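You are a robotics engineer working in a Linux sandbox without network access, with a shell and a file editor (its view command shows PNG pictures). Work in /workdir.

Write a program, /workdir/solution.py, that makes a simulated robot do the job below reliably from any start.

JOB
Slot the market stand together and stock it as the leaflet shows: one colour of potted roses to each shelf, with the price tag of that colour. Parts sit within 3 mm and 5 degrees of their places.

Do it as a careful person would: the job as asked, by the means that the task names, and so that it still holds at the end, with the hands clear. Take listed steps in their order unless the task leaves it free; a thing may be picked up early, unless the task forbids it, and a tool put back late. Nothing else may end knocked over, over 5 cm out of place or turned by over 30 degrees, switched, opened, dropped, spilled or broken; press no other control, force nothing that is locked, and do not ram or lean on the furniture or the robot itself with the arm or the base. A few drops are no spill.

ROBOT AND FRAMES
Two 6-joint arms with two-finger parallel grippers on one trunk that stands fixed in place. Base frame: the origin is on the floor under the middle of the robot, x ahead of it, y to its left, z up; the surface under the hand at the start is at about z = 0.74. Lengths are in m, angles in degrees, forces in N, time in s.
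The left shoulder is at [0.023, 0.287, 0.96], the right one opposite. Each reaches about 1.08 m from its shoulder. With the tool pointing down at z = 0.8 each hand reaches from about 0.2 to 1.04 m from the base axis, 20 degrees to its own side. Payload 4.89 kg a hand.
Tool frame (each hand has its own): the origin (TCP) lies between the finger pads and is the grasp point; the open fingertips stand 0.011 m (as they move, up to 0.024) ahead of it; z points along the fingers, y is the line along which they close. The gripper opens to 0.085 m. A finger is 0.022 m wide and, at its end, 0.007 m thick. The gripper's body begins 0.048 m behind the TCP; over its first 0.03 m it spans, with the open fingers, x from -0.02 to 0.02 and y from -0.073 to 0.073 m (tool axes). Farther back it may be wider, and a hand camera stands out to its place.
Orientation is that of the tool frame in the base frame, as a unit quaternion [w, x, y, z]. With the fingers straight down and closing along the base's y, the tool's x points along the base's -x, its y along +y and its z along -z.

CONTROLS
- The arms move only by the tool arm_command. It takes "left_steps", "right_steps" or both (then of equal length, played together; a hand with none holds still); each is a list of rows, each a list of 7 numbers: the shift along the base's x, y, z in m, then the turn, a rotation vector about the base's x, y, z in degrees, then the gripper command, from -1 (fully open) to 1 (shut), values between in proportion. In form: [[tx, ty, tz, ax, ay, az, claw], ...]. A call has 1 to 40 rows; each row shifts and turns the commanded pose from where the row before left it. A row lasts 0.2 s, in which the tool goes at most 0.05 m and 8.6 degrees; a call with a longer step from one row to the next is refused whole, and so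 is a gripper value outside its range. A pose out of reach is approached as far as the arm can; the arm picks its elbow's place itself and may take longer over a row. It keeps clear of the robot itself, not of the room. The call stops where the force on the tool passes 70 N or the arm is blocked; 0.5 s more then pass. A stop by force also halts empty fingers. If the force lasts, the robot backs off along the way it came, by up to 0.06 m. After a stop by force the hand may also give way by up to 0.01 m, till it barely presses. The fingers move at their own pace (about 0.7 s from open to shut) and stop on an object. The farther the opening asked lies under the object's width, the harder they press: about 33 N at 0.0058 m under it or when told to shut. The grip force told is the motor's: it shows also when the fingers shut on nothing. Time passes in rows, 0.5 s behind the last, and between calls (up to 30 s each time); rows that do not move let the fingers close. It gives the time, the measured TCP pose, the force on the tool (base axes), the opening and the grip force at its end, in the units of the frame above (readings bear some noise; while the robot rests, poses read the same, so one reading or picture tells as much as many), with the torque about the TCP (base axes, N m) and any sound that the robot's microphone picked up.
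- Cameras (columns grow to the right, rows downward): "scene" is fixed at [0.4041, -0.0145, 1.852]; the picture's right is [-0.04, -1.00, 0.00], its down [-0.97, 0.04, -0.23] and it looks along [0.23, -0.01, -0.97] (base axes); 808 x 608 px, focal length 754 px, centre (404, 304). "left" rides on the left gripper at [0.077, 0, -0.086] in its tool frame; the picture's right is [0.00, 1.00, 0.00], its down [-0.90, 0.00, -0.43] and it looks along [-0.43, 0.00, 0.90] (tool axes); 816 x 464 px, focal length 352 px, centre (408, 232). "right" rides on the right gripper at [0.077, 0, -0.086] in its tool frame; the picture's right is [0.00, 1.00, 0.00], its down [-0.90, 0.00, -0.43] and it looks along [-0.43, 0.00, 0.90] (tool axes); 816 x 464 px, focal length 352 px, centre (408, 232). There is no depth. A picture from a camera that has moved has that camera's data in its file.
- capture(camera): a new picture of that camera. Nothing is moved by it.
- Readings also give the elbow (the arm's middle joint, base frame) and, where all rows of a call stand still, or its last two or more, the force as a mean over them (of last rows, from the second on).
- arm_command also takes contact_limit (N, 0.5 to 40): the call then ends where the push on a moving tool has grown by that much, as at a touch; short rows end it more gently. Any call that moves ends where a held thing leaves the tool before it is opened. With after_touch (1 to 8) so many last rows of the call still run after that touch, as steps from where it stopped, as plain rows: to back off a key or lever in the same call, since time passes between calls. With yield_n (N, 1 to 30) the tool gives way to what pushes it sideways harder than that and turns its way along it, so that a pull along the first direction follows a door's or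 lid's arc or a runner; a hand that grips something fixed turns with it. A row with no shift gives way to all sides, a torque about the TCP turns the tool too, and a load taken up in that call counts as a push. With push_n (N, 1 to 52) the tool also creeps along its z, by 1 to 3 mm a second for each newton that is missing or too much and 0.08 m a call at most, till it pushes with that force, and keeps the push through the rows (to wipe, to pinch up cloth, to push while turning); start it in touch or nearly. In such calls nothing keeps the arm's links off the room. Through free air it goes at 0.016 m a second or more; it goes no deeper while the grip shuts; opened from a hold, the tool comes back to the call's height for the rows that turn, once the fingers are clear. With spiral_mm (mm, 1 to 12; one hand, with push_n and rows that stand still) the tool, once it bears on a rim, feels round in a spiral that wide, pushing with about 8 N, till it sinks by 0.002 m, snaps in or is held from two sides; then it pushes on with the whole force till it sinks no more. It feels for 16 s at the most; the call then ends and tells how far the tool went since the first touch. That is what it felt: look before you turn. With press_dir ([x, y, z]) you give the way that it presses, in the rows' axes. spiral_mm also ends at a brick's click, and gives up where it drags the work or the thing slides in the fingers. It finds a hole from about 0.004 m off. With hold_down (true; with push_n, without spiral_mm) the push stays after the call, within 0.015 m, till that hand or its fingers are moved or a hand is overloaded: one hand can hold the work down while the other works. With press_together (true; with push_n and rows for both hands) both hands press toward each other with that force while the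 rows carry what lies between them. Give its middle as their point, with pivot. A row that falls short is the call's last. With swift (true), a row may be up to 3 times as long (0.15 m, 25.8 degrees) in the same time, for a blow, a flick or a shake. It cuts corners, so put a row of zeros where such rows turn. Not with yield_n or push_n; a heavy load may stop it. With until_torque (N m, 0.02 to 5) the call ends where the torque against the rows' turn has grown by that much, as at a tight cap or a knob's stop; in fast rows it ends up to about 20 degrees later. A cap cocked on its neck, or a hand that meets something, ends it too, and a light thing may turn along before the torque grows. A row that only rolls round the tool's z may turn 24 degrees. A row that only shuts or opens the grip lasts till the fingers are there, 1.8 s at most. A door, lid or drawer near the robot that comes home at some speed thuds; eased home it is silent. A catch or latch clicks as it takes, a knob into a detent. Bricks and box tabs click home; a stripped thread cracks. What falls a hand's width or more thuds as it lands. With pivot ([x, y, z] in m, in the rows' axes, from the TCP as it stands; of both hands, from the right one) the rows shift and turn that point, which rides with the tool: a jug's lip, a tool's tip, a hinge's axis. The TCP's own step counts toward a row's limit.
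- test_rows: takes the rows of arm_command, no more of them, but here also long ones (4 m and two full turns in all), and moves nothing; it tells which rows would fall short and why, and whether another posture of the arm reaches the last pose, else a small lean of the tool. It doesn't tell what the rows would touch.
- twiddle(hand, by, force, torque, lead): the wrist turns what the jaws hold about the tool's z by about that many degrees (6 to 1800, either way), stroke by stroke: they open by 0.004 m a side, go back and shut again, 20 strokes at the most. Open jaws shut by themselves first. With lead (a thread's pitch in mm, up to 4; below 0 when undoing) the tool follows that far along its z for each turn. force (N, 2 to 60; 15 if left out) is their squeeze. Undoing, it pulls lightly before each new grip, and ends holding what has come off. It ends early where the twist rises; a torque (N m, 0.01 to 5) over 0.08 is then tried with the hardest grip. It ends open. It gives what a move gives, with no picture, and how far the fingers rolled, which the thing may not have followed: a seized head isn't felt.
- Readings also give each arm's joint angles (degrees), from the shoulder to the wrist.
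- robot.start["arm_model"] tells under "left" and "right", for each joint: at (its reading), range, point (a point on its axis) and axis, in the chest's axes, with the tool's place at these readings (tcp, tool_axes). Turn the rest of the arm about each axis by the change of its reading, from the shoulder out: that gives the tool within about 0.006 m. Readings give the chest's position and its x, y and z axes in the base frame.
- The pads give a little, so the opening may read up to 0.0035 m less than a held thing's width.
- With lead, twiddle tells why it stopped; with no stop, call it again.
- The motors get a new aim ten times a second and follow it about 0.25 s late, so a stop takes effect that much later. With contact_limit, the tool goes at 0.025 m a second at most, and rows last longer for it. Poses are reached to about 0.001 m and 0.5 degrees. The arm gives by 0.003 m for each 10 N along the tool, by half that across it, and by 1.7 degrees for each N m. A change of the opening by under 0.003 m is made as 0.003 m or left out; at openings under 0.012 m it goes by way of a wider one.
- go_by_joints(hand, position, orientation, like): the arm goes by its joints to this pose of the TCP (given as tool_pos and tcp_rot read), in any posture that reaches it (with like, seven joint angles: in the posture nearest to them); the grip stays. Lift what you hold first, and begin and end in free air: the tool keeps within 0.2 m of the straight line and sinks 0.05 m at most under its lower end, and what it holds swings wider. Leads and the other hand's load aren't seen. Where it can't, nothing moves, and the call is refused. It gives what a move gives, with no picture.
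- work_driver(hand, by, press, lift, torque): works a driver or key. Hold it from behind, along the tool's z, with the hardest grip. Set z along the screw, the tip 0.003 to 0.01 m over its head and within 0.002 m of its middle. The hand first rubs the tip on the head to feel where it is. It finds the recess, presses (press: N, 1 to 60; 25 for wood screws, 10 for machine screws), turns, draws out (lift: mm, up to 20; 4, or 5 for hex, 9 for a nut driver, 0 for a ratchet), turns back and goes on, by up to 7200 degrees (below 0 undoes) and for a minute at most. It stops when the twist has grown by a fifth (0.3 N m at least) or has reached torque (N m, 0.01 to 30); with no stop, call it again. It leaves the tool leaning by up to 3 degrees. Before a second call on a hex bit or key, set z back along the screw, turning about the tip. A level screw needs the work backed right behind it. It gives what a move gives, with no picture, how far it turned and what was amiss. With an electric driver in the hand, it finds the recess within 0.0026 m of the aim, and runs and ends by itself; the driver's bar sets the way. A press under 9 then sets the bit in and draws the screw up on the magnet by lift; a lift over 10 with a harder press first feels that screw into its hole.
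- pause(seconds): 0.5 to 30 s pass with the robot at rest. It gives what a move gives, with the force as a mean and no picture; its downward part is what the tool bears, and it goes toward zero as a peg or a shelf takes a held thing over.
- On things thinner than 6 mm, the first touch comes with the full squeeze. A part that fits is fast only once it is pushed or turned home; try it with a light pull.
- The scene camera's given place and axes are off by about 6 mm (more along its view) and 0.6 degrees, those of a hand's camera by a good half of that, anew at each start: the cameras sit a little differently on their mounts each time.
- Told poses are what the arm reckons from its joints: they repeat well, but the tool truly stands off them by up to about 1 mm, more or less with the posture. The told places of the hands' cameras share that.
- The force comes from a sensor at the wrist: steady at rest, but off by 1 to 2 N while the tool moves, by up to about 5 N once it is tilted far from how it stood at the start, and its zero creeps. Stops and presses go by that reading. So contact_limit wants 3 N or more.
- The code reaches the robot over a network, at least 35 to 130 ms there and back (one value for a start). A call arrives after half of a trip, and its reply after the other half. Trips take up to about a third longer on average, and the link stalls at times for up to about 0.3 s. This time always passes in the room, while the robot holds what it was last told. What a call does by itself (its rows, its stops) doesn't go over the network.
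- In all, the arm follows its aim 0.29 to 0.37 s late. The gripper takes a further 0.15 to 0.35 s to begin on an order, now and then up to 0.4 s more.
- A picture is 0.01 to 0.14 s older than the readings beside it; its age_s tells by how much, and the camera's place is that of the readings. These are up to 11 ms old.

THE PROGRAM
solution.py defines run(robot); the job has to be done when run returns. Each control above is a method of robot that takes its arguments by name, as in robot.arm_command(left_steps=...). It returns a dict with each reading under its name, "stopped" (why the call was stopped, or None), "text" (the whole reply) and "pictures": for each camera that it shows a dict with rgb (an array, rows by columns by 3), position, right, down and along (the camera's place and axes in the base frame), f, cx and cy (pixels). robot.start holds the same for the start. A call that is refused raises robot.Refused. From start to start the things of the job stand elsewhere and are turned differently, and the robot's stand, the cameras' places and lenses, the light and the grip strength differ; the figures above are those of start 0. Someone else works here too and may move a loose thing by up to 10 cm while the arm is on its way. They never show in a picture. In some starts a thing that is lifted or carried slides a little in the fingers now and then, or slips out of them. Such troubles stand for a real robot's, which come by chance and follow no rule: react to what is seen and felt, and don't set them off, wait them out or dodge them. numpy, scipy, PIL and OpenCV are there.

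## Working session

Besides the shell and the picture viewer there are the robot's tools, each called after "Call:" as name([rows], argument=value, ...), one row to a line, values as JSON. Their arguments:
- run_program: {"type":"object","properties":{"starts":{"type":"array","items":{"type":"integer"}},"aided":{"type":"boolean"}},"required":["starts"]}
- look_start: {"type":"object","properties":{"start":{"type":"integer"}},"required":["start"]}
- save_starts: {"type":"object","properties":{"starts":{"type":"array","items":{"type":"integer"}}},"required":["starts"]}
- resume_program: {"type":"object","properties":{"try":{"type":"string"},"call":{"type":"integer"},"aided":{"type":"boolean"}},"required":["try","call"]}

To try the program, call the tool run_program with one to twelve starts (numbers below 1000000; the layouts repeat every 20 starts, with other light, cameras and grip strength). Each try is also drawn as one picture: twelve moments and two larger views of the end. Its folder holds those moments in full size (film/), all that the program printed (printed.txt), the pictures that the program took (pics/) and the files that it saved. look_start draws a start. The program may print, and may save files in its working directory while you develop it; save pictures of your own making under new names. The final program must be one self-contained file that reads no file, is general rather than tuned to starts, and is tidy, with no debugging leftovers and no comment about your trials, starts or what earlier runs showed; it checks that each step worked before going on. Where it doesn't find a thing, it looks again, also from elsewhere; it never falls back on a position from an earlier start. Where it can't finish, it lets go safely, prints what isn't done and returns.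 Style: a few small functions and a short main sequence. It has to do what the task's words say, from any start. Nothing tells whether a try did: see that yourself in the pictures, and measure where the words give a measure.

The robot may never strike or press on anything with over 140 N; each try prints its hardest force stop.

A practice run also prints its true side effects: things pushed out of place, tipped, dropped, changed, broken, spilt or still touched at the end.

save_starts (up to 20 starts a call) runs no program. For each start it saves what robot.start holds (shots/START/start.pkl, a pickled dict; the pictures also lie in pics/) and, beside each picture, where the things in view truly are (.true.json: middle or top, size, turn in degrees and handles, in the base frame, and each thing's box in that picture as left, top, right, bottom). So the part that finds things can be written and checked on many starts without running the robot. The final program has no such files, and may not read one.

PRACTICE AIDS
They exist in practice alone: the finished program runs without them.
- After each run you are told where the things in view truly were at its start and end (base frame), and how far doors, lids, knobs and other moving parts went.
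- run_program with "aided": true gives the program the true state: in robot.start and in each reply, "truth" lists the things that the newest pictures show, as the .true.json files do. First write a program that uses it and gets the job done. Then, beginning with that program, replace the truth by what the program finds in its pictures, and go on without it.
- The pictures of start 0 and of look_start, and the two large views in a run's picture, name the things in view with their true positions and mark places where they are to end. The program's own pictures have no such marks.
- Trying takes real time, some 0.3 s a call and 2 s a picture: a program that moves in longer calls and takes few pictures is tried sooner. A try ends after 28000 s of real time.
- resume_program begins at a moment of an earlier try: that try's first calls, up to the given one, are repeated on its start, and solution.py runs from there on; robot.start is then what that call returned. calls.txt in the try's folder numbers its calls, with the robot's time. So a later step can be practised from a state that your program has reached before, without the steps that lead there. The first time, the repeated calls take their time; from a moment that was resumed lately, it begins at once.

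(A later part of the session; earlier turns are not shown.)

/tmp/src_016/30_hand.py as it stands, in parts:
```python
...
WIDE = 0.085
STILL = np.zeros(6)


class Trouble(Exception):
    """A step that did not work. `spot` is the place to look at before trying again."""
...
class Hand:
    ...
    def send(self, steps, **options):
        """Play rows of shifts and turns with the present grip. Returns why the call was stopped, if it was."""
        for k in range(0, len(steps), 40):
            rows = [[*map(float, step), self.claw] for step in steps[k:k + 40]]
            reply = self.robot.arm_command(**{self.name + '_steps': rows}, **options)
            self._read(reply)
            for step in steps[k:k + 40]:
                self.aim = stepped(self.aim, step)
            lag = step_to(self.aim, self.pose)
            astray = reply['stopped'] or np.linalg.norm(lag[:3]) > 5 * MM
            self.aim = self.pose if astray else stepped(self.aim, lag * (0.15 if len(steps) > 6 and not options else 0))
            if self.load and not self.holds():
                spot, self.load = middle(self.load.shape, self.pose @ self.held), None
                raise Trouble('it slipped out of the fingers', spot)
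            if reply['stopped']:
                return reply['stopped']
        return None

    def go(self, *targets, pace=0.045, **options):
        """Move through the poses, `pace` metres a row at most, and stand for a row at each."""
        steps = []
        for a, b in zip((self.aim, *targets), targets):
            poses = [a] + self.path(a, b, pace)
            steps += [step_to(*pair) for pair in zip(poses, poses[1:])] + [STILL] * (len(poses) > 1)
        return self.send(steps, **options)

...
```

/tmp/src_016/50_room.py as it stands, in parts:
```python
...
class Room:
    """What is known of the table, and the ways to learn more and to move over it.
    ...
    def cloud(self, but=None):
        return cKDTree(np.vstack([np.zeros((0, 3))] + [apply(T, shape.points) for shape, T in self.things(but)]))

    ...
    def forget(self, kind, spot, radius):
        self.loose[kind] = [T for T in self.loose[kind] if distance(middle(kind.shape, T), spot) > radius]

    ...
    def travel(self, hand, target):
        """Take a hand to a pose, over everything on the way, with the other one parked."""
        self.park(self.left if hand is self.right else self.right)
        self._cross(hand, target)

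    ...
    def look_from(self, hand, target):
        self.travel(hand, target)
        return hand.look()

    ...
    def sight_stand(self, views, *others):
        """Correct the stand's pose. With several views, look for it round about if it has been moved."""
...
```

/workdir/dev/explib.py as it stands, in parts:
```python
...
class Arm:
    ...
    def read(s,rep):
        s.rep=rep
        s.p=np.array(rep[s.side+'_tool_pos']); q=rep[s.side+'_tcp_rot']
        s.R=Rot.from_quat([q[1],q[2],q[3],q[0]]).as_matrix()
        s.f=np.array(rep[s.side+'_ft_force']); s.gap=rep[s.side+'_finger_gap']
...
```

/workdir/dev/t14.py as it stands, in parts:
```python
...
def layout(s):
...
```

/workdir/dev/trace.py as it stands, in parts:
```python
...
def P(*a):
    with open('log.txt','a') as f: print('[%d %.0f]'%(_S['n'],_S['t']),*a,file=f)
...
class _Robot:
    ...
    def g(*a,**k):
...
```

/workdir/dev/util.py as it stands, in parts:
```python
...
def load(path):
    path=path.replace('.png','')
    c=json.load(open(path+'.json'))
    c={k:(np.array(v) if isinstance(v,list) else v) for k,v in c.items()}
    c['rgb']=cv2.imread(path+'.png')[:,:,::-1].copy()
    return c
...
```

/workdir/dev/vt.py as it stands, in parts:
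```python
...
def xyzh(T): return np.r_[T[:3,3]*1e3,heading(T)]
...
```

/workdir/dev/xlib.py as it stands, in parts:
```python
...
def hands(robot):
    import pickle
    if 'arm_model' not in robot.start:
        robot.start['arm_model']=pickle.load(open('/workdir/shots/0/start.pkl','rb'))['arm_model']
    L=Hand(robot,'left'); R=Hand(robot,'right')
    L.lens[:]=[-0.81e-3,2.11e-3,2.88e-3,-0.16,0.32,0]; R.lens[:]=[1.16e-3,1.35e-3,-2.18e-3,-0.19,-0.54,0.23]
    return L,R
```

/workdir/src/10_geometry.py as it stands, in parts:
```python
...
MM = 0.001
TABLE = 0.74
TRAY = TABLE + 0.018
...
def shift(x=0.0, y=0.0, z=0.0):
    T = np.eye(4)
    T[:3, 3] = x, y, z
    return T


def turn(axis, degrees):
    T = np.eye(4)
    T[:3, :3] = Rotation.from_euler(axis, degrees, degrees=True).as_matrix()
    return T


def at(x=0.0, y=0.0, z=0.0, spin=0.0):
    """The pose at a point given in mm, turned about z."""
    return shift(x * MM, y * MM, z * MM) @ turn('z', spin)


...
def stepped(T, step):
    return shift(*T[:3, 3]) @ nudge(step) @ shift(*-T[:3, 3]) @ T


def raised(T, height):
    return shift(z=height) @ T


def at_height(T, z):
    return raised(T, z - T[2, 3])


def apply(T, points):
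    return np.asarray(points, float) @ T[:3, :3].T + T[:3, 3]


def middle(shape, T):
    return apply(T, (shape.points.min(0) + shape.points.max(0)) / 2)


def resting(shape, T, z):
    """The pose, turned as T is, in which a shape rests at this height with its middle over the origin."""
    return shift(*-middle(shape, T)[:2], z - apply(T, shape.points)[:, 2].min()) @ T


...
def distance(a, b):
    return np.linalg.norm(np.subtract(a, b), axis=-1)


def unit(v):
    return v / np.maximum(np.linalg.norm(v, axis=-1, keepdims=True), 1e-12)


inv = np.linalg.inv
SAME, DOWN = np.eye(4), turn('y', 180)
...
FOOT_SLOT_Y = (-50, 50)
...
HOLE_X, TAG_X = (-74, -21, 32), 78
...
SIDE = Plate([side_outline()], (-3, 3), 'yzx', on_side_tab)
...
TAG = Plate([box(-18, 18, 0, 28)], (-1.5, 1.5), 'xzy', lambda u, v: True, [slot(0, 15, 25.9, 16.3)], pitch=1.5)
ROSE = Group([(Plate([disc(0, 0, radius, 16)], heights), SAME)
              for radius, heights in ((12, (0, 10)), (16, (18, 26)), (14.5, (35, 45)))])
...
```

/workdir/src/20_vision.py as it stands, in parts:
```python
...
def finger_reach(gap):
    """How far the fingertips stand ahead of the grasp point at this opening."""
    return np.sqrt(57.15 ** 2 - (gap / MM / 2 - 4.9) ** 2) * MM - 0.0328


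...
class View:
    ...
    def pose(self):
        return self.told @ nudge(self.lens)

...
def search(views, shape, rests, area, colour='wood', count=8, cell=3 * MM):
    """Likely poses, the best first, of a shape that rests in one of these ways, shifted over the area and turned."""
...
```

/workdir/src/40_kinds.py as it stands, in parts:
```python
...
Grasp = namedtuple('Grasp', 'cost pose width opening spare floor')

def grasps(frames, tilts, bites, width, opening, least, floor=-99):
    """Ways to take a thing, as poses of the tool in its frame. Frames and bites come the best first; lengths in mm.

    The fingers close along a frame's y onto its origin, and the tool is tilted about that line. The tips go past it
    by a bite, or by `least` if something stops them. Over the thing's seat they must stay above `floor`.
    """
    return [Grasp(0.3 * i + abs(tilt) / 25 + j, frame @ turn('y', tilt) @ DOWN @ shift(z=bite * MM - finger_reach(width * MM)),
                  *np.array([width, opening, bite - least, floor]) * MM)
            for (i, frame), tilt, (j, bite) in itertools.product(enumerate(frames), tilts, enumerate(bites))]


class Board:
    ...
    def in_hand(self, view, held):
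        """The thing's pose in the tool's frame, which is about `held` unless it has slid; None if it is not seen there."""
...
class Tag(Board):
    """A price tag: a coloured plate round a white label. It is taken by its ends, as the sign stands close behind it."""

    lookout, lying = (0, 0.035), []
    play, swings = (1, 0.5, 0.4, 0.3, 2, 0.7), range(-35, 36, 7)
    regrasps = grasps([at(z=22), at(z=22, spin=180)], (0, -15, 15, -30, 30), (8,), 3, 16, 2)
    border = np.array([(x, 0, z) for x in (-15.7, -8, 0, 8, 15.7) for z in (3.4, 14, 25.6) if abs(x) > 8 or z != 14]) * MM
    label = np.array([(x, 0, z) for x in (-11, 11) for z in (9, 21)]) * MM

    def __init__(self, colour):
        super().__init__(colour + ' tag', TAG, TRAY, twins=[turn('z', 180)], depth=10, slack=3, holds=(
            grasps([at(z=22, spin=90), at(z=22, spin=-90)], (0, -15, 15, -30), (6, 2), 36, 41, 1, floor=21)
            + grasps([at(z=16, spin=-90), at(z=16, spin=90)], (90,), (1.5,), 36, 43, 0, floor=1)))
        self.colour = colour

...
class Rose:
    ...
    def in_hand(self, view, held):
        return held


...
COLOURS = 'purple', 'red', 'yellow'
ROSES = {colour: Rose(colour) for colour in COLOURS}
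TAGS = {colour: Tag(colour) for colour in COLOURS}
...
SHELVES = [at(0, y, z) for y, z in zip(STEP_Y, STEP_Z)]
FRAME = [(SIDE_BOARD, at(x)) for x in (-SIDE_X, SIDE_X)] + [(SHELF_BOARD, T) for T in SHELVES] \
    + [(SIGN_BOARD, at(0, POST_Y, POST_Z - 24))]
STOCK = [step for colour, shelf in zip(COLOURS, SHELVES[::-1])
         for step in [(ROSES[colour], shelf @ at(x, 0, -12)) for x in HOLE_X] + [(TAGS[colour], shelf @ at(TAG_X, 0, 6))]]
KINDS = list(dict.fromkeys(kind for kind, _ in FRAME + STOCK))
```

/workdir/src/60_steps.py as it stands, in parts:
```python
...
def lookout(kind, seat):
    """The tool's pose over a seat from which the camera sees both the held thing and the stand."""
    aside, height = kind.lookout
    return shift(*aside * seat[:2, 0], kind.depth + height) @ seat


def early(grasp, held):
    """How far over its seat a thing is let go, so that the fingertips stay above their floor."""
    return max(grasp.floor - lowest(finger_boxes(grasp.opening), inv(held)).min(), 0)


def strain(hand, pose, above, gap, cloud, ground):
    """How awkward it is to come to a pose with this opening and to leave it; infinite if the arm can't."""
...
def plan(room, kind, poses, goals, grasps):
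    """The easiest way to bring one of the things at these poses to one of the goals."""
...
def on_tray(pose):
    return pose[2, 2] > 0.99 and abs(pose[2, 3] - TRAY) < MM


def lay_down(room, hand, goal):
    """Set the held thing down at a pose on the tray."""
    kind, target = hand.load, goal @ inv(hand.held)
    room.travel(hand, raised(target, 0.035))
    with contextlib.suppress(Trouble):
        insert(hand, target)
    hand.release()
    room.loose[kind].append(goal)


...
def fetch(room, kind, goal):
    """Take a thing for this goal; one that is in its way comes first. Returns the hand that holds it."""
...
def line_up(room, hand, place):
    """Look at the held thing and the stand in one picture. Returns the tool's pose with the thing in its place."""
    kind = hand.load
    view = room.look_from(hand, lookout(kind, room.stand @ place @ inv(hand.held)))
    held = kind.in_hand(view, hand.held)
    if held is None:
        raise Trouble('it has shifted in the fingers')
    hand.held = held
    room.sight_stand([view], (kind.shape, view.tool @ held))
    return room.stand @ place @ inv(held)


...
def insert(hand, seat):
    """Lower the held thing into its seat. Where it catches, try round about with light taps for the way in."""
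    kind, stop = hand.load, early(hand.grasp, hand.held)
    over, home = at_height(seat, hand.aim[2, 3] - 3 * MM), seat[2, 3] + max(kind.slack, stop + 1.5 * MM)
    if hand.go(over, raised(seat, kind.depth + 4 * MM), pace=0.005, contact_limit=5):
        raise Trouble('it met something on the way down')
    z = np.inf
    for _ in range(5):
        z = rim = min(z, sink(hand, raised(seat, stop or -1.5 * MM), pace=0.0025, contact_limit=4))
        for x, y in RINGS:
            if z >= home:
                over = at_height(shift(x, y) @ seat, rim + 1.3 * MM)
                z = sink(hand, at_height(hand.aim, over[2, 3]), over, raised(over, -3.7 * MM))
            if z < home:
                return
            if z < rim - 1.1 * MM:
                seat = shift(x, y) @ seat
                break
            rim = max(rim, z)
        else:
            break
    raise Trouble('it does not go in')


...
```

View /workdir/dev/v.png

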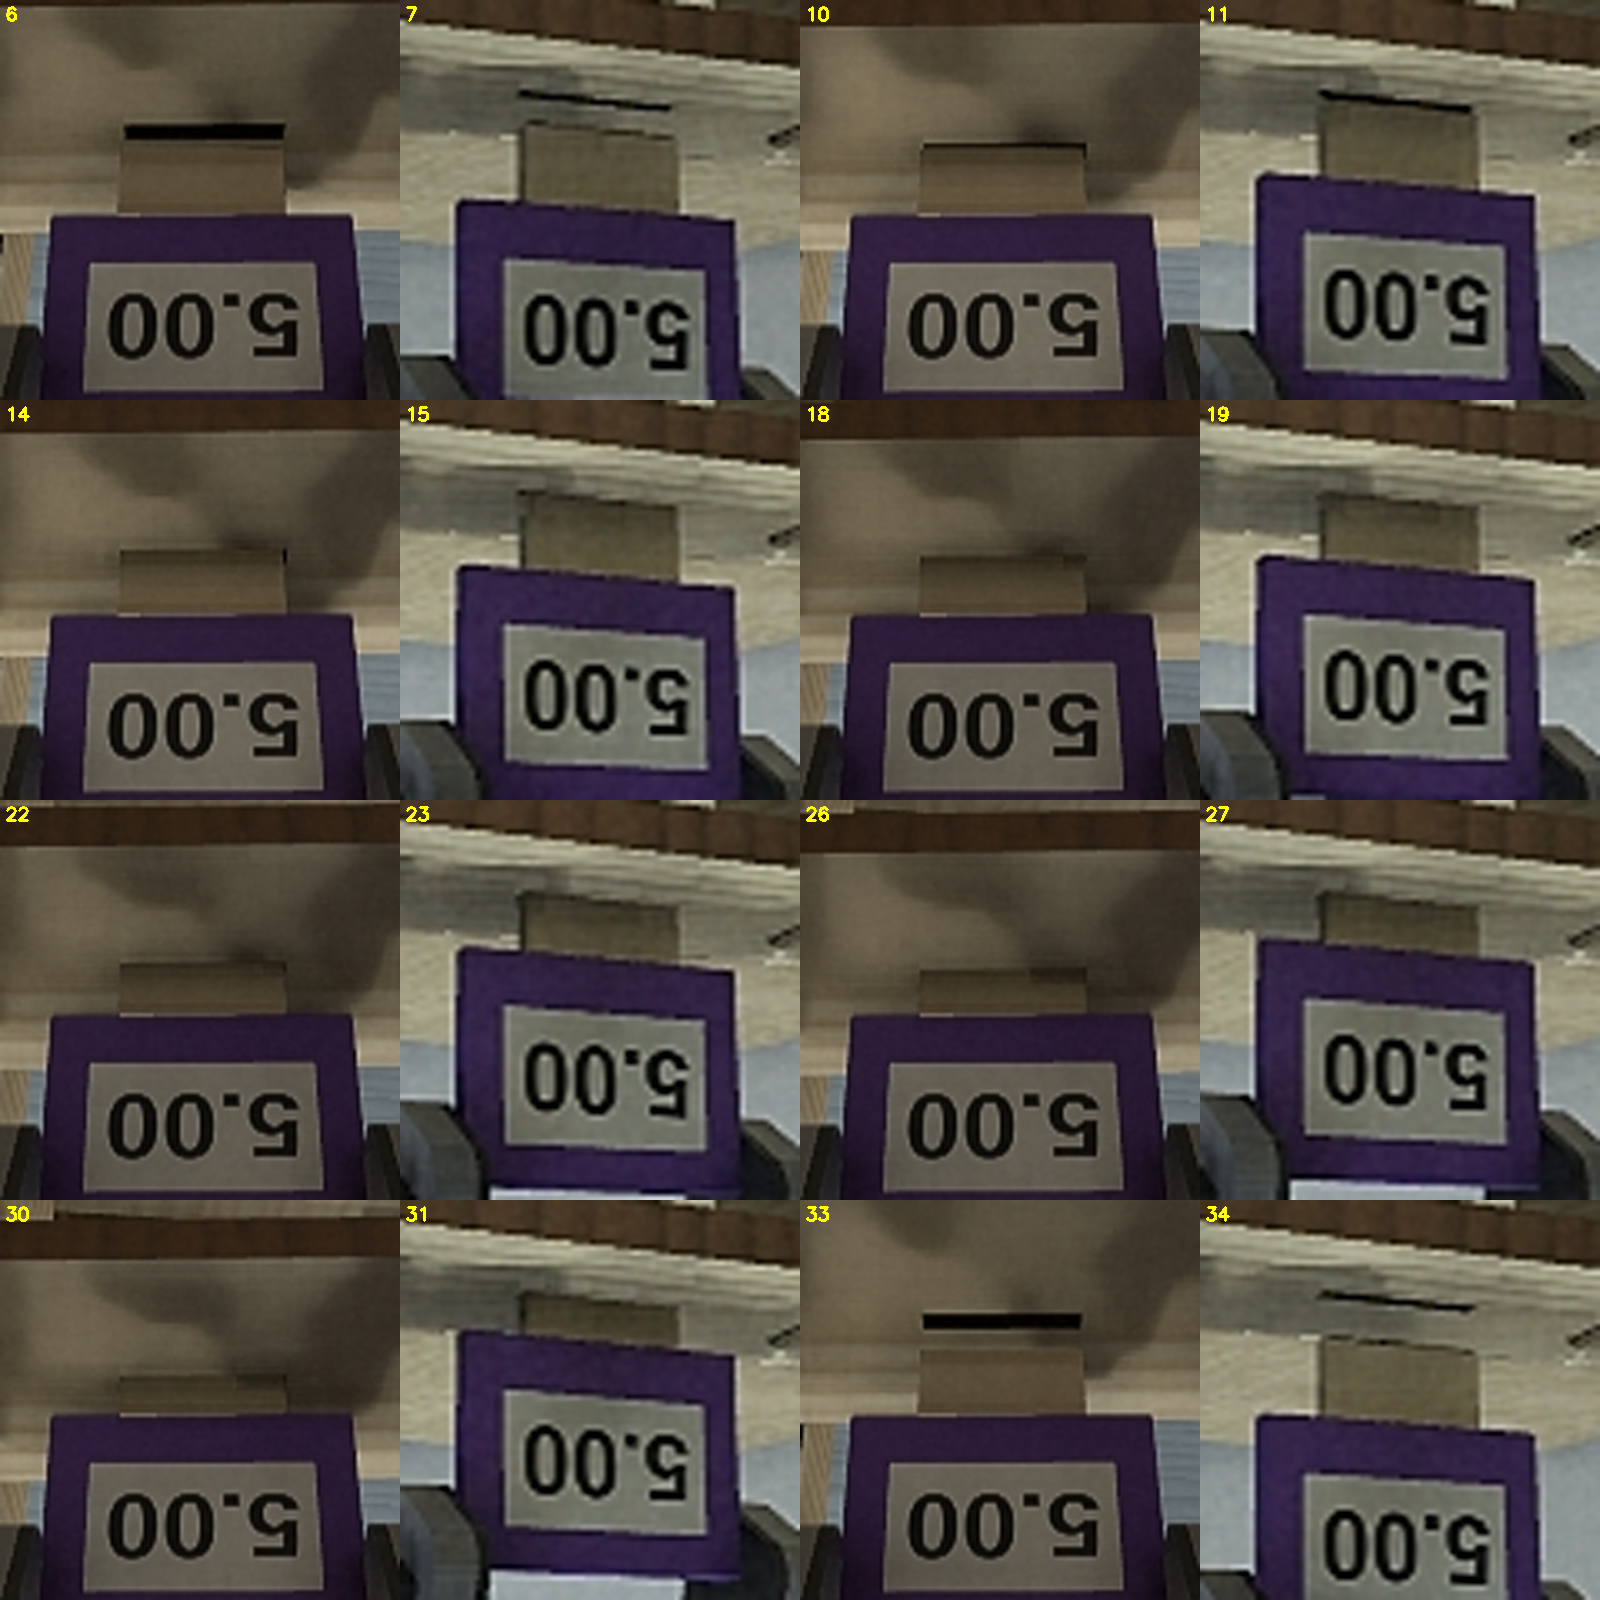

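```bash
cd /workdir && cat > dev/t31.py <<'E'
"""t31.py NNN: hover error and outcome of first pushes, per kind"""
import re,glob,sys,numpy as np
rows={}
for f in sorted(glob.glob(f'/workdir/runs/{sys.argv[1]}_*/log.txt')):
    L=[l for l in open(f) if 'capture' not in l and 'in_hand' not in l]; kind=None
    for i,l in enumerate(L):
        if '=====' in l: kind=l.split('=====')[1].split('[')[0].split()[-1]
        if 'CL5 e [' in l:
            E=lambda l:np.array(re.search(r' e \[([^\]]*)\]',l).group(1).split(),float)
            seq=[]
            for m in L[i+1:]:
                if ' e [' not in m or 'CL5' in m: break
                seq.append(E(m))
            rows.setdefault(kind,[]).append((f.split('/')[-2][4:],E(l),seq))
for k,r in rows.items():
    e=np.array([x[1] for x in r]); print(k,len(r),'rms xy',np.sqrt((e[:,:2]**2).mean(0)).round(2),'z mean/sd',e[:,2].mean().round(1),e[:,2].std().round(1),'>0.7:',(np.abs(e[:,:2]).max(1)>.7).sum(),'taps',[len(x[2]) for x in r if len(x[2])>1])
for n,h,seq in rows[sys.argv[2]] if len(sys.argv)>2 else ():
    print(n,h[:3],' '.join('(%.1f %.1f %.1f)'%tuple(s[:3]) for s in seq))
E
python3 dev/t31.py 017 tag
```

```text
side 24 rms xy [0.81 8.12] z mean/sd 21.5 28.5 >0.7: 11 taps [3, 3, 3, 3, 3, 3, 3, 3, 3, 3, 3]
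shelf 36 rms xy [0.61 1.28] z mean/sd 14.4 11.9 >0.7: 14 taps [2, 7, 3, 3, 6, 5, 3, 4, 3, 3, 3, 8, 3]
sign 12 rms xy [0.46 0.61] z mean/sd 27.8 0.9 >0.7: 5 taps [5]
rose 110 rms xy [0.49 0.43] z mean/sd 22.7 0.7 >0.7: 20 taps []
tag 42 rms xy [0.63 0.43] z mean/sd 14.7 0.7 >0.7: 9 taps [3, 3, 2, 3, 3, 9, 3, 3, 3, 4, 2, 3, 2, 2, 3, 3, 3, 5, 3, 3, 3, 3, 3]
start0 [ 0.9 -0.4 16.4] (0.6 -0.2 9.3) (-0.3 0.0 7.5) (-0.1 0.0 2.9)
start0 [ 0.3  0.3 14.4] (0.0 0.4 9.2) (0.3 -0.3 7.3) (0.4 -0.5 4.0)
start0 [-0.7  0.3 15.5] (-0.3 0.5 5.0) (-0.1 0.5 4.1)
start10 [-0.3 -0.1 14.3] (0.0 0.1 9.0) (0.0 0.1 6.8) (-0.2 0.2 4.7)
start10 [ 0.1 -0.6 14.7] (0.2 -0.5 4.5)
start10 [-0.5  0.4 15.4] (-0.6 -0.6 4.3)
start13 [ 1.3 -1.  13.6] (1.2 -0.3 -0.1)
start13 [ 0.2 -1.  15.2] (0.0 -0.9 9.2) (0.0 -0.1 7.2) (0.2 -0.1 3.5)
start13 [-0.3  0.7 14.6] (-0.1 0.5 4.2)
start13 [-0.7 -0.5 14.4] (-0.4 -0.7 9.3) (-0.2 0.4 9.2) (0.6 0.4 9.7) (0.3 0.9 8.9) (-0.2 1.3 9.1) (-1.1 0.8 9.9) (-0.9 -0.1 9.8) (0.3 -0.4 7.3) (0.3 -0.5 3.5)
start16 [ 1.   0.2 14.1] (1.2 0.4 6.5)
start16 [-0.1  0.4 15.2] (-0.1 0.3 4.3)
start16 [-0.7  0.2 15.4] (-0.1 0.6 9.4) (-0.2 -0.5 7.4) (-0.2 -0.4 3.2)
start21 [ 1.4  0.  15.8] (1.4 0.4 10.3) (0.3 0.6 10.2) (0.9 0.7 9.6)
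start21 [ 0.  -0.3 13.8] (0.1 -0.1 10.4) (0.4 0.1 10.2) (1.2 0.3 10.1)
start21 [ 0.1  0.2 14.3] (-0.2 0.5 10.4) (0.2 0.1 10.0) (1.6 0.2 9.8) (0.4 1.5 9.1)
start21 [-0.1  0.1 13.9] (0.1 0.1 10.5) (0.3 0.8 9.9)
start21 [ 2.1 -0.2 14.8] (2.0 0.3 10.3) (-0.0 0.2 10.2) (1.0 0.0 9.9)
start21 [-0.2 -0.1 13.9] (-0.4 0.2 5.9)
start21 [ 0.1 -0.1 14.9] (0.0 -0.2 5.1)
start28 [ 0.5  0.2 14.2] (0.2 0.2 2.7)
start28 [ 0.2  0.5 14.8] (0.5 0.6 3.6)
start28 [ 0.5  0.8 15.4] (0.4 0.9 8.5) (-0.4 0.0 6.7)
start28 [ 0.3 -0.2 14.5] (0.4 -0.2 2.8)
start3 [ 0.2  0.5 15.1] (0.5 0.7 4.7) (0.3 0.7 4.0)
start3 [ 0.  0. 15.] (-0.1 0.1 4.9)
start37 [ 0.7  0.6 14. ] (0.9 0.7 10.1) (0.4 -0.0 7.1) (0.2 -0.0 4.6)
start37 [ 0.7  0.2 14.1] (0.6 0.2 9.5) (-0.2 0.5 7.0) (-0.2 0.6 4.1)
start37 [ 0.2  0.6 15.2] (-0.5 0.1 3.7)
start38 [-0.4 -0.5 13.9] (-0.0 -1.1 0.2)
start38 [ 0.3  0.1 14. ] (-0.1 -0.0 8.9) (0.1 -0.0 7.2) (0.1 -0.2 4.1)
start38 [ 0.6  0.1 14.9] (0.7 0.1 8.8) (0.3 0.1 8.8) (1.1 0.3 9.0) (0.9 1.3 6.8) (0.9 1.2 3.7)
start38 [-0.7  0.6 13.8] (-0.5 0.4 4.6)
start6 [ 0.2  0.  14.5] (0.2 0.2 8.8) (0.1 0.2 6.9) (0.0 0.1 4.0)
start6 [-0.9 -0.7 16. ] (-0.9 -0.5 9.5) (-0.1 -0.1 7.8) (0.0 -0.2 2.8)
start6 [ 0.3  0.  15.1] (0.3 0.1 9.2) (0.4 -0.2 7.1) (0.4 -0.3 3.1)
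start7 [ 0.1 -0.3 14.3] (-0.5 -0.3 3.6)
start7 [-0.8  0.2 15.6] (-0.7 0.3 4.4)
start7 [-0.6  0.3 15.4] (-0.3 -0.0 7.9) (-0.1 0.1 5.5) (0.1 -0.2 3.3)
start9 [-0.  -0.5 13.5] (0.2 -0.1 3.9)
start9 [ 0.3 -0.3 13.8] (0.3 -0.2 9.4) (-0.4 -0.5 7.3) (-0.5 -0.4 4.4)
start9 [ 0.2  0.  14.7] (0.0 -0.1 4.0)
```

```bash
cd /workdir && rm -rf /tmp/src_017 && cp -r src /tmp/src_017 && python3 - <<'E'
import re
def sub(f,a,b):
    s=open(f).read(); assert s.count(a)==1,(f,a,s.count(a)); open(f,'w').write(s.replace(a,b))
H='src/30_hand.py'; K='src/40_kinds.py'; S='src/60_steps.py'
sub(H,"STILL = np.zeros(6)\n","STILL = np.zeros(6)\nGRAIN = np.repeat([0.5 * MM, 0.35], 3)  # how far the arm's coarse steps alone leave it off its aim\n")
sub(H,"""            astray = reply['stopped'] or np.linalg.norm(lag[:3]) > 5 * MM
            self.aim = self.pose if astray else stepped(self.aim, lag * (0.15 if len(steps) > 6 and not options else 0))
""","""            if reply['stopped'] or np.linalg.norm(lag[:3]) > 5 * MM:
                self.aim = self.pose
            elif len(steps) > 6 and not options:
                self.aim = stepped(self.aim, lag - 0.85 * np.clip(lag, -GRAIN, GRAIN))
""")
sub(K,"""def grasps(frames, tilts, bites, width, opening, least, floor=-99):""","""def grasps(frames, tilts, bites, width, opening, least, floor=-99, corner=0):""")
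sub(K,"""    by a bite, or by `least` if something stops them. Over the thing's seat they must stay above `floor`.
    \"\"\"
    return [Grasp(0.3 * i + abs(tilt) / 25 + j, frame @ turn('y', tilt) @ DOWN @ shift(z=bite * MM - finger_reach(width * MM)),
""","""    by a bite, or by `least` if something stops them. Over the thing's seat they must stay above `floor`.
    `corner` shifts them sideways, so that they take hold with a corner.
    \"\"\"
    return [Grasp(0.3 * i + abs(tilt) / 25 + j,
                  frame @ turn('y', tilt) @ at(np.sign(tilt) * corner, 0, finger_reach(width * MM) / MM - bite) @ DOWN,
""")
sub(K,"""    regrasps = grasps([at(z=22), at(z=22, spin=180)], (0, -15, 15, -30, 30), (8,), 3, 16, 2)
""","""    regrasps = (grasps([at(z=22), at(z=22, spin=180)], (0, -15, 15, -30, 30), (8,), 3, 16, 2)
                + grasps([at(z=21, spin=90)], (45, -45, 60, -60), (2.5,), 36, 43, 0, floor=1, corner=10))
""")
sub(K,"""            grasps([at(z=22, spin=90), at(z=22, spin=-90)], (0, -15, 15, -30), (6, 2), 36, 41, 1, floor=21)
            + grasps([at(z=16, spin=-90), at(z=16, spin=90)], (90,), (1.5,), 36, 43, 0, floor=1)))
""","""            grasps([at(z=22, spin=90), at(z=22, spin=-90)], (0, -15, 15, -30), (6, 2), 36, 41, 1, floor=21)))
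""")
sub(K,"""STOCK = [step for colour, shelf in zip(COLOURS, SHELVES[::-1])
         for step in [(ROSES[colour], shelf @ at(x, 0, -12)) for x in HOLE_X] + [(TAGS[colour], shelf @ at(TAG_X, 0, 6))]]
""","""# A tag goes in as early as it can, since it may jolt its shelf; the rose next to it has to come first.
STOCK = [(TAGS[colour], shelf @ at(x, 0, 6)) if x == TAG_X else (ROSES[colour], shelf @ at(x, 0, -12))
         for colour, shelf in zip(COLOURS, SHELVES[::-1]) for x in (HOLE_X[2], TAG_X, HOLE_X[1], HOLE_X[0])]
""")
sub(S,"""    kind, target = hand.load, goal @ inv(hand.held)
    room.travel(hand, raised(target, 0.035))
    with contextlib.suppress(Trouble):
        insert(hand, target)
""","""    kind, view = hand.load, room.look_from(hand, raised(goal @ inv(hand.held), 0.035))
    with contextlib.suppress(Trouble):
        sight_load(hand, view)
    with contextlib.suppress(Trouble):
        insert(hand, goal @ inv(hand.held))
""")
sub(S,"""def lay_down(room""","""def sight_load(hand, view):
    \"\"\"Take from a view how the held thing sits in the fingers.\"\"\"
    held = hand.load.in_hand(view, hand.held)
    if held is None:
        raise Trouble('it is not seen in the fingers')
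    hand.held = held


def lay_down(room""")
sub(S,"""    held = kind.in_hand(view, hand.held)
    if held is None:
        raise Trouble('it has shifted in the fingers')
    hand.held = held
    room.sight_stand([view], (kind.shape, view.tool @ held))
    return room.stand @ place @ inv(held)
""","""    sight_load(hand, view)
    if early(hand.grasp, hand.held) > kind.depth * 0.75:
        raise Trouble('it sits too deep in the fingers')
    room.sight_stand([view], (kind.shape, view.tool @ hand.held))
    return room.stand @ place @ inv(hand.held)


def hover(hand, pose):
    \"\"\"Come down to a pose close over a seat, and correct the arm until it reads right there.\"\"\"
    way = at_height(pose, hand.aim[2, 3] - 3 * MM), pose
    for _ in range(3):
        if hand.go(*way, pace=0.005, contact_limit=5):
            raise Trouble('it met something on the way down')
        if distance(hand.pose[:2, 3], pose[:2, 3]) < 0.6 * MM:
            return
        hand.aim, way = shift(*(hand.pose - hand.aim)[:3, 3]) @ hand.aim, [pose]
""")
sub(S,"""    over, home = at_height(seat, hand.aim[2, 3] - 3 * MM), seat[2, 3] + max(kind.slack, stop + 1.5 * MM)
    if hand.go(over, raised(seat, kind.depth + 4 * MM), pace=0.005, contact_limit=5):
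        raise Trouble('it met something on the way down')
    z = np.inf
""","""    z, home = np.inf, seat[2, 3] + max(kind.slack, min(stop + 1.5 * MM, kind.depth - 2.2 * MM))
    hover(hand, raised(seat, kind.depth + 4 * MM))
""")
E
cat > dev/t32.py <<'E'
"""lying tag: plan feasibility over layouts"""
__name__='x'
exec(open('/workdir/dev/t14.py').read())
def pick(room,kind,ch):
    room.forget(kind,middle(kind.shape,ch.pose),MM)
    if on_tray(ch.pose) and kind.shape is ROSE: room.vacant[ROSE].append(shift(*ch.pose[:3,3]))
    if on_tray(ch.pose) and kind.shape is SIDE: room.vacant[TAG]+=[ch.pose@at(0,y,0,spin=90) for y in FOOT_SLOT_Y]; room.vacant[ROSE].append(shift(*ch.pose[:3, 3] + 0.022 * unit(room.stand[:3, 3] - ch.pose[:3, 3])))
    ch.hand.load=kind; ch.hand.origin=ch.pose; out.append('%s%.0f/%.0f'%(ch.hand.name[0].upper(),ch.cost,np.degrees(np.arccos(-ch.grasp.pose[2,2])))); return ch.hand
def lay_down(room,hand,goal): room.loose[hand.load].append(goal)
Room.seek=lambda *a:None
rng=np.random.default_rng(1)
for s in map(int,sys.argv[1:]):
    room=layout(s); res=[]
    for kind,place in FRAME+STOCK:
        out=[]
        try: h=fetch(room,kind,room.stand@place)
        except Trouble as e: room.built.append((kind,place)); continue
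        if kind.shape is TAG:
            o=h.origin
            for k in range(2):
                for _ in range(50):
                    f=rng.uniform(0,.6); p=o[:3,3]*(1-f)+f*(room.stand@place)[:3,3]+rng.normal(0,.02,3)
                    loc=apply(inv(room.stand),p)
                    z=TRAY if distance(p[:2],o[:2,3])<.05 else TABLE
                    T=shift(p[0],p[1],0)@turn('z',rng.uniform(0,360))@resting(TAG,turn('x',90),z)
                    if room.cloud().query(apply(T,TAG.points))[0].min()>.008 and (abs(loc[0])>.15 or abs(loc[1])>.12): break
                room.loose[kind]=[T]; out=[]; t=time.time()
                try: fetch(room,kind,room.stand@place); res.append(kind.name[0]+':'+'>'.join(out))
                except Trouble as e: res.append(kind.name[0]+':FAIL'+'>'.join(out))
                room.loose[kind]=[]
        room.built.append((kind,place))
    print(s,*res,flush=True)
E
nproc; for k in "0 1 2 3 4" "5 6 7 8 9" "10 11 12 13 14" "15 16 17 18 19"; do (OMP_NUM_THREADS=1 python3 dev/t32.py $k > /tmp/o_${k%% *}.txt 2>&1 &) ; done; sleep 100; cat /tmp/o_*.txt
```

```text
2
0 p:FAIL p:FAIL r:FAIL r:FAIL y:R6/45>R3/0 y:R9/60>R3/0
1 p:FAIL p:FAIL r:FAIL r:FAIL y:R9/60>R3/0 y:R6/45>R3/0
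2 p:R9/60>R5/15 p:R10/60>R5/15 r:R9/60>R3/0 r:FAIL y:FAIL y:FAIL
3 p:FAIL p:FAIL r:FAIL r:FAIL y:R10/60>R3/0 y:FAIL
10 p:FAIL p:FAIL r:FAIL r:FAIL y:R6/45>R3/0 y:R6/45>R3/0
15 p:FAIL p:FAIL r:R9/60>R3/0 r:R6/45>R3/0 y:R9/60>R3/0 y:R10/60>R3/0
16 p:FAIL p:FAIL r:FAIL r:R6/45>R3/0 y:R6/45>R3/0 y:R6/45>R3/0
17 p:FAIL p:FAIL r:FAIL r:FAIL y:FAIL y:FAIL
5 p:FAIL p:FAIL r:FAIL r:FAIL y:FAIL y:FAIL
6 p:FAIL p:FAIL r:FAIL r:R6/45>R3/0 y:FAIL y:R6/45>R3/0
7 p:FAIL p:FAIL r:FAIL r:FAIL y:FAIL y:FAIL
8 p:FAIL p:FAIL r:R9/60>R3/0 r:R10/60>R3/0 y:R8/60>R3/0 y:FAIL
9 p:FAIL p:FAIL r:FAIL r:FAIL y:FAIL y:R11/60>R3/0
```

```bash
cd /workdir && cat > dev/t33.py <<'E'
"""tag: strain at goals for tilted/lying grasps"""
__name__='x'
exec(open('/workdir/dev/t14.py').read())
def pick(room,kind,ch):
    room.forget(kind,middle(kind.shape,ch.pose),MM)
    if on_tray(ch.pose) and kind.shape is SIDE: room.vacant[TAG]+=[ch.pose@at(0,y,0,spin=90) for y in FOOT_SLOT_Y]
    ch.hand.load=kind; ch.hand.origin=ch.pose; return ch.hand
def lay_down(room,hand,goal): room.loose[hand.load].append(goal)
Room.seek=lambda *a:None
G=[(t,grasps([at(z=21, spin=90)], (t,), (2.5,), 36, 43, 0, floor=1, corner=10)[0]) for t in (-45,45,-60,60,-75,75)]+[(90,grasps([at(z=16, spin=90)], (90,), (1.5,), 36, 43, 0, floor=1)[0])]
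def best(room,kind,goals,g):
    cloud=room.cloud()
    return min(min(strain(h,e,lookout(kind,e),g.opening,cloud,TRAY),99) for h in room.hands[1:] for T in goals for tw in kind.twins for e in [T@tw@g.pose])
print('tilts',[t for t,_ in G])
for s in map(int,sys.argv[1:]):
    room=layout(s); own=[room.loose[k][0] for k in TAGS.values()]
    for kind,place in FRAME+STOCK:
        try: h=fetch(room,kind,room.stand@place)
        except Trouble as e: pass
        if kind.shape is TAG:
            free=[T for T in own if room.cloud().query(middle(TAG,T))[0]>.012]
            print(s,kind.name[0],*['%s %s |'%(n,' '.join('%2.0f'%best(room,kind,goals,g) for _,g in GG)) for n,goals,GG in (('shelf',[room.stand@place],G),('side',room.vacant[TAG],G[:4]),('own',free,G[:4]))],flush=True)
        room.built.append((kind,place))
E
(OMP_NUM_THREADS=1 python3 dev/t33.py 0 1 2 3 4 5 6 > /tmp/o1.txt 2>&1 &) ; OMP_NUM_THREADS=1 python3 dev/t33.py 7 8 9 10 13 17 > /tmp/o2.txt 2>&1; sleep 8; cat /tmp/o1.txt /tmp/o2.txt
```

```text
tilts [-45, 45, -60, 60, -75, 75, 90]
0 p shelf  5 99  2 99 99 99 99 | side 17  0 99 99 | own 47 99 99 99 |
0 r shelf  5 99  2 99 99 99 99 | side 17  0 99 99 | own  2 99 99 99 |
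0 y shelf  5 99  2 99 99 99 99 | side  0  0 60  3 | own  0 99 99 99 |
1 p shelf  5  5  3  3 99 99 99 | side  0  0 99 99 | own 49 99 99 99 |
1 r shelf  5  5  3  3 99 99 99 | side  0  0 60 28 | own  0 99 99 99 |
1 y shelf  5  5  3  3 99 99 99 | side  0  0 60  2 | own  0 99 59 99 |
2 p shelf  5  5  3  3 99 99 99 | side  0  0 60  3 | own  0 99 99 99 |
2 r shelf  5  5  3  3 99 99 99 | side  0  0 59  2 | own  0 99 99 99 |
2 y shelf  5  5  3  3 67  7 99 | side  0  0 59  2 | own  0 99 59 99 |
3 p shelf  5 99  2 99 99 99 99 | side 24  0 99 99 | own 32 99 99 99 |
3 r shelf  5 99  2 99  5 99 99 | side 17  0 99 99 | own  2  4 99 99 |
3 y shelf  5 99  2 99 99 99 99 | side  0  0 60  2 | own  2  4 59 33 |
4 p shelf  5  5  3  3 99 99 99 | side  1  1 99 99 | own 45 99 99 99 |
4 r shelf  5  5  3  3 99 99 99 | side  0  0 60 22 | own 45  4 99 99 |
4 y shelf  5  5  3  3 99 99 99 | side  0  0 60  2 | own  0  2 99 99 |
5 p shelf  5  6  2  4 99 99 99 | side  0  0 59 16 | own 35 99 99 99 |
5 r shelf  5  6  2  4  5 99 99 | side  0  0 59 16 | own  2 99 99 99 |
5 y shelf  5  6  2  4 99 99 99 | side  0  0 59  2 | own  2 99 59 99 |
6 p shelf  5  7  2 99 99 99 99 | side 20  0 99 99 | own 45  2 99 99 |
6 r shelf  5  7  2 99  5 99 99 | side  0  0 60  2 | own  0  1 99 99 |
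6 y shelf  5  6  2  4 99 99 99 | side  0  0 60  2 | own  0  1 59 99 |
tilts [-45, 45, -60, 60, -75, 75, 90]
7 p shelf  5  7  2 99  5 99 99 | side  0  0 99 99 | own 44 99 99 99 |
7 r shelf  5  6  2  4  5 99 99 | side  0  0 60 12 | own  1 99 99 99 |
7 y shelf  5  6  2  4 99 99 99 | side  0  0 60 12 | own  0 99 59 99 |
8 p shelf  5  5  3  3 99 99 99 | side 18  0 99 99 | own 39 99 99 99 |
8 r shelf  5  5  3  3 99 99 99 | side  0  0 60  2 | own  0 99 59 99 |
8 y shelf  5  5  3  3 99 99 99 | side  0  0 59  2 | own  0 99 59 99 |
9 p shelf  5 99  2 99 99 99 99 | side 26  0 99 99 | own 47 99 99 99 |
9 r shelf  5 99  2 99 99 99 99 | side 17  0 99 99 | own  2 99 99 99 |
9 y shelf  5 99  2 99 99 99 99 | side  0  0 60  2 | own  0 99 99 99 |
10 p shelf  5  6  2  4 99 99 99 | side 10  3 99 99 | own  5 99 99 99 |
10 r shelf  5  5  2  4  5  7 99 | side  0  0 60 36 | own  0 99 99 99 |
10 y shelf  5  5  2  4 99 99 99 | side  0  0 60 36 | own  0 99 59 99 |
13 p shelf  5 99  2 99 99 99 99 | side  0  0 99 99 | own 36 25 99 99 |
13 r shelf  5 99  2 99  5 99 99 | side  0  0 99 99 | own  2  3 99 99 |
13 y shelf  5 99  2 99 99 99 99 | side  0  0 60  2 | own  0  1 59  3 |
17 p shelf  5  6  2  4 99 99 99 | side  0  0 99 99 | own 43 99 99 99 |
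17 r shelf  5  6  2  4  5 99 99 | side  0  0 60  2 | own  1 99 99 99 |
17 y shelf  5  6  2  4 99 99 99 | side  0  0 60  2 | own  0 99 59 99 |
```

```bash
cd /workdir && python3 - <<'E'
def sub(f,a,b):
    s=open(f).read(); assert s.count(a)==1,(f,a,s.count(a)); open(f,'w').write(s.replace(a,b))
K='src/40_kinds.py'
sub(K,"""    lookout, lying = (0, 0.035), []
""","""    lookout, lying = (0, 0.035), [resting(TAG, turn('xz', (90, yaw)), 0) for yaw in (0, 180, 45, 135, -45, -135, 90, -90)]
""")
sub(K,"""                + grasps([at(z=21, spin=90)], (45, -45, 60, -60), (2.5,), 36, 43, 0, floor=1, corner=10))
""","""                + grasps([at(z=21, spin=90)], (45, -45, 60), (2.5,), 36, 43, 0, corner=10)
                + grasps([at(z=16, spin=90) @ turn('y', way) for way in (90, -90)], (0,), (2,), 36, 43, 0))
""")
E
sed -i "s/out.append('%s%.0f\/%.0f'%(ch.hand.name\[0\].upper(),ch.cost,np.degrees(np.arccos(-ch.grasp.pose\[2,2\]))))/out.append('%s%.0f\/%.0f'%(ch.hand.name[0].upper(),ch.cost,np.degrees(np.arccos(-ch.grasp.pose[2,2]))))/" dev/t32.py
(OMP_NUM_THREADS=1 python3 dev/t32.py 0 1 2 3 4 5 6 > /tmp/o1.txt 2>&1 &) ; time OMP_NUM_THREADS=1 python3 dev/t32.py 7 8 9 10 13 16 17 > /tmp/o2.txt 2>&1; sleep 8; cat /tmp/o1.txt /tmp/o2.txt
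```

```text
0 p:FAIL p:FAIL r:FAIL r:FAIL y:R6/45>R3/0 y:R5/90>R6/45>R3/0
1 p:R5/90>R6/45>R5/30 p:R5/90>R6/45>R5/30 r:FAIL r:R5/90>R6/45>R4/15 y:R5/90>R6/45>R3/0 y:R6/45>R3/0
2 p:R5/90>R6/45>R5/15 p:R5/90>R6/45>R5/15 r:R9/60>R3/0 r:R5/90>R6/45>R3/0 y:R6/90>R6/45>R3/0 y:R7/90>R6/45>R3/0
3 p:FAIL p:FAIL r:R5/90>R6/45>R3/0 r:R5/90>R6/45>R3/0 y:R5/90>R6/45>R3/0 y:R5/90>R6/45>R3/0
4 p:R5/90>R7/45>R3/0 p:R7/45>R3/0 r:R7/45>R3/0 r:R6/45>R3/0 y:R6/45>R3/0 y:R6/45>R3/0
5 p:R9/60>R6/45>R3/0 p:FAIL r:R6/90>R6/45>R3/0 r:FAIL y:R5/90>R6/45>R3/0 y:FAIL
6 p:FAIL p:R9/90>R6/45>R3/0 r:R6/45>R3/0 r:FAIL y:R6/45>R3/0 y:FAIL
7 p:FAIL p:FAIL r:FAIL r:FAIL y:FAIL y:R5/90>R6/45>R3/0
8 p:R5/90>R6/45>R5/15 p:R5/90>R6/45>R5/15 r:FAIL r:FAIL y:R6/45>R3/0 y:R6/45>R3/0
9 p:R5/90>R6/45>R3/0 p:FAIL r:R6/45>R3/0 r:FAIL y:R5/90>R6/45>R3/0 y:FAIL
10 p:FAIL p:FAIL r:R10/60>R6/45>R3/0 r:R5/90>R6/45>R3/0 y:R5/90>R6/45>R3/0 y:R7/90>R6/45>R3/0
13 p:FAIL p:FAIL r:R10/60>R6/45>R3/0 r:R10/60>R6/45>R3/0 y:FAIL y:R5/90>R6/45>R3/0
16 p:R10/60>R6/45>R3/0 p:FAIL r:R10/60>R6/45>R3/0 r:R5/90>R6/45>R3/0 y:FAIL y:R5/90>R6/45>R3/0
17 p:R8/90>R7/45>R3/0 p:R6/45>R3/0 r:R7/90>R6/45>R3/0 r:R6/45>R3/0 y:FAIL y:R7/45>R3/0
real	2m57.570s
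user	2m56.717s
sys	0m0.076s
```

```bash
cd /workdir && cat > /tmp/a.py <<'E'
__name__='x'
exec(open('/workdir/dev/t14.py').read())
def pick(room,kind,ch):
    room.forget(kind,middle(kind.shape,ch.pose),MM)
    if on_tray(ch.pose) and kind.shape is SIDE: room.vacant[TAG]+=[ch.pose@at(0,y,0,spin=90) for y in FOOT_SLOT_Y]
    ch.hand.load=kind; ch.hand.origin=ch.pose; return ch.hand
def lay_down(room,hand,goal): room.loose[hand.load].append(goal)
Room.seek=lambda *a:None
for s in map(int,sys.argv[1:]):
    room=layout(s)
    for kind,place in FRAME+STOCK:
        try: h=fetch(room,kind,room.stand@place)
        except Trouble as e: pass
        if kind.shape is TAG:
            free=room.vacant[TAG]; up=[T@t for T in free for t in kind.twins]
            print(s,'bound',room.right.bound)
            for T in free:
                print(xyzh(T).round(),'gap %.0f'%(1e3*room.cloud().query(middle(TAG,T))[0]),['%.1f'%plan(room,kind,[T@r],up,kind.regrasps).cost for r in kind.lying])
            break
        room.built.append((kind,place))
E
python3 /tmp/a.py 0 3 7 10 13
```

```text
0 bound 0.6700000000000007
[ 632. -396.  758.    0.] gap 66 ['inf', 'inf', 'inf', '22.6', 'inf', '22.6', '22.5', '22.5']
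[ 732. -396.  758.    0.] gap 60 ['inf', 'inf', 'inf', '5.9', 'inf', '22.6', 'inf', '5.7']
[ 631. -441.  758.    0.] gap 99 ['inf', '22.8', 'inf', '5.9', 'inf', 'inf', '22.5', '6.4']
[ 731. -441.  758.    0.] gap 77 ['inf', '22.8', 'inf', '18.1', 'inf', '5.9', 'inf', '5.7']
3 bound 0.7350000000000009
[ 682. -452.  758.    7.] gap 83 ['inf', 'inf', 'inf', 'inf', 'inf', 'inf', '7.6', '20.1']
[ 782. -440.  758.    7.] gap 59 ['inf', 'inf', 'inf', '6.3', 'inf', 'inf', 'inf', '5.7']
[ 687. -497.  758.    7.] gap 85 ['inf', 'inf', 'inf', '5.9', 'inf', 'inf', '7.3', '15.3']
[ 787. -485.  758.    7.] gap 89 ['inf', 'inf', 'inf', '6.1', 'inf', '5.9', 'inf', '5.7']
7 bound 0.6850000000000008
[ 618. -390.  758.    1.] gap 74 ['inf', '13.8', 'inf', '5.9', '5.6', '5.9', '8.5', '6.6']
[ 718. -388.  758.    1.] gap 37 ['inf', '23.7', 'inf', '26.8', '5.6', '20.0', 'inf', 'inf']
[ 619. -435.  758.    1.] gap 104 ['inf', '6.1', 'inf', '14.9', 'inf', '5.9', '5.7', '6.6']
[ 719. -433.  758.    1.] gap 69 ['inf', '10.8', 'inf', '21.6', 'inf', '5.9', 'inf', '5.7']
10 bound 0.5950000000000008
[ 658. -306.  758.    7.] gap 57 ['inf', '23.3', 'inf', 'inf', 'inf', '25.4', '16.1', '24.6']
[ 758. -294.  758.    7.] gap 57 ['inf', '23.4', 'inf', 'inf', 'inf', 'inf', 'inf', '9.0']
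[ 663. -351.  758.    7.] gap 82 ['inf', '26.6', 'inf', '16.2', 'inf', '25.2', '16.1', '16.5']
[ 763. -339.  758.    7.] gap 90 ['inf', '25.9', 'inf', '10.1', 'inf', '16.2', 'inf', '9.0']
13 bound 0.7800000000000008
[ 639. -498.  758.    8.] gap 72 ['inf', '6.1', 'inf', '11.8', '19.4', '21.4', '5.7', '6.1']
[ 739. -484.  758.    8.] gap 60 ['inf', '14.6', 'inf', '5.9', '5.6', '5.9', 'inf', '5.7']
[ 646. -542.  758.    8.] gap 86 ['inf', '6.1', 'inf', '5.9', 'inf', '16.4', '5.7', '5.8']
[ 746. -528.  758.    8.] gap 80 ['inf', '6.1', 'inf', '5.9', 'inf', '5.9', 'inf', '5.7']
```

```bash
cd /workdir && python3 - <<'E'
s=open('dev/t32.py').read()
s=s.replace("except Trouble as e: res.append(kind.name[0]+':FAIL'+'>'.join(out))","""except Trouble as e:
                    cl=room.cloud(but=T); c=min(strain(room.right,P,P@at(z=-60),g.opening,cl,z) for g in kind.regrasps[-2:] for tw in kind.twins for P in [T@tw@g.pose] if P[2,2]<-.9)
                    res.append(kind.name[0]+':FAIL'+'>'.join(out)+'(pick %.0f loc %s)'%(c,(loc[:2]*1e3).round()))""")
open('dev/t32.py','w').write(s)
E
(OMP_NUM_THREADS=1 python3 dev/t32.py 0 1 2 3 4 > /tmp/o1.txt 2>&1 &) ; OMP_NUM_THREADS=1 python3 dev/t32.py 7 8 9 10 13 > /tmp/o2.txt 2>&1; sleep 8; cat /tmp/o1.txt /tmp/o2.txt | grep -o "^[0-9]*\|.:FAIL[^)]*)" | tr '\n' ' '
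```

```text
0 p:FAIL(pick inf loc [178.  60.]) p:FAIL(pick inf loc [174.  35.]) r:FAIL(pick 13 loc [242.  11.]) r:FAIL(pick 2 loc [279.   8.]) 1 r:FAIL(pick 19 loc [  74. -266.]) 2 3 p:FAIL(pick inf loc [167. -14.]) p:FAIL(pick 14 loc [195.  36.]) 4 7 p:FAIL(pick inf loc [169.  96.]) p:FAIL(pick inf loc [169.  73.]) r:FAIL(pick 11 loc [237.  52.]) r:FAIL(pick 2 loc [275.  60.]) y:FAIL(pick inf loc [162.  20.]) 8 r:FAIL(pick 10 loc [  76. -247.]) r:FAIL(pick 19 loc [  81. -228.]) 9 p:FAIL(pick 2 loc [208.  53.]) r:FAIL(pick 19 loc [231.  22.]) y:FAIL(pick 27 loc [189.   6.]) 10 p:FAIL(pick inf loc [174.  34.]) p:FAIL(pick 9 loc [197.  89.]) 13 p:FAIL(pick 14 loc [296.  19.]) p:FAIL(pick 19 loc [237.  13.]) y:FAIL(pick 22 loc [178. -11.]) 
```

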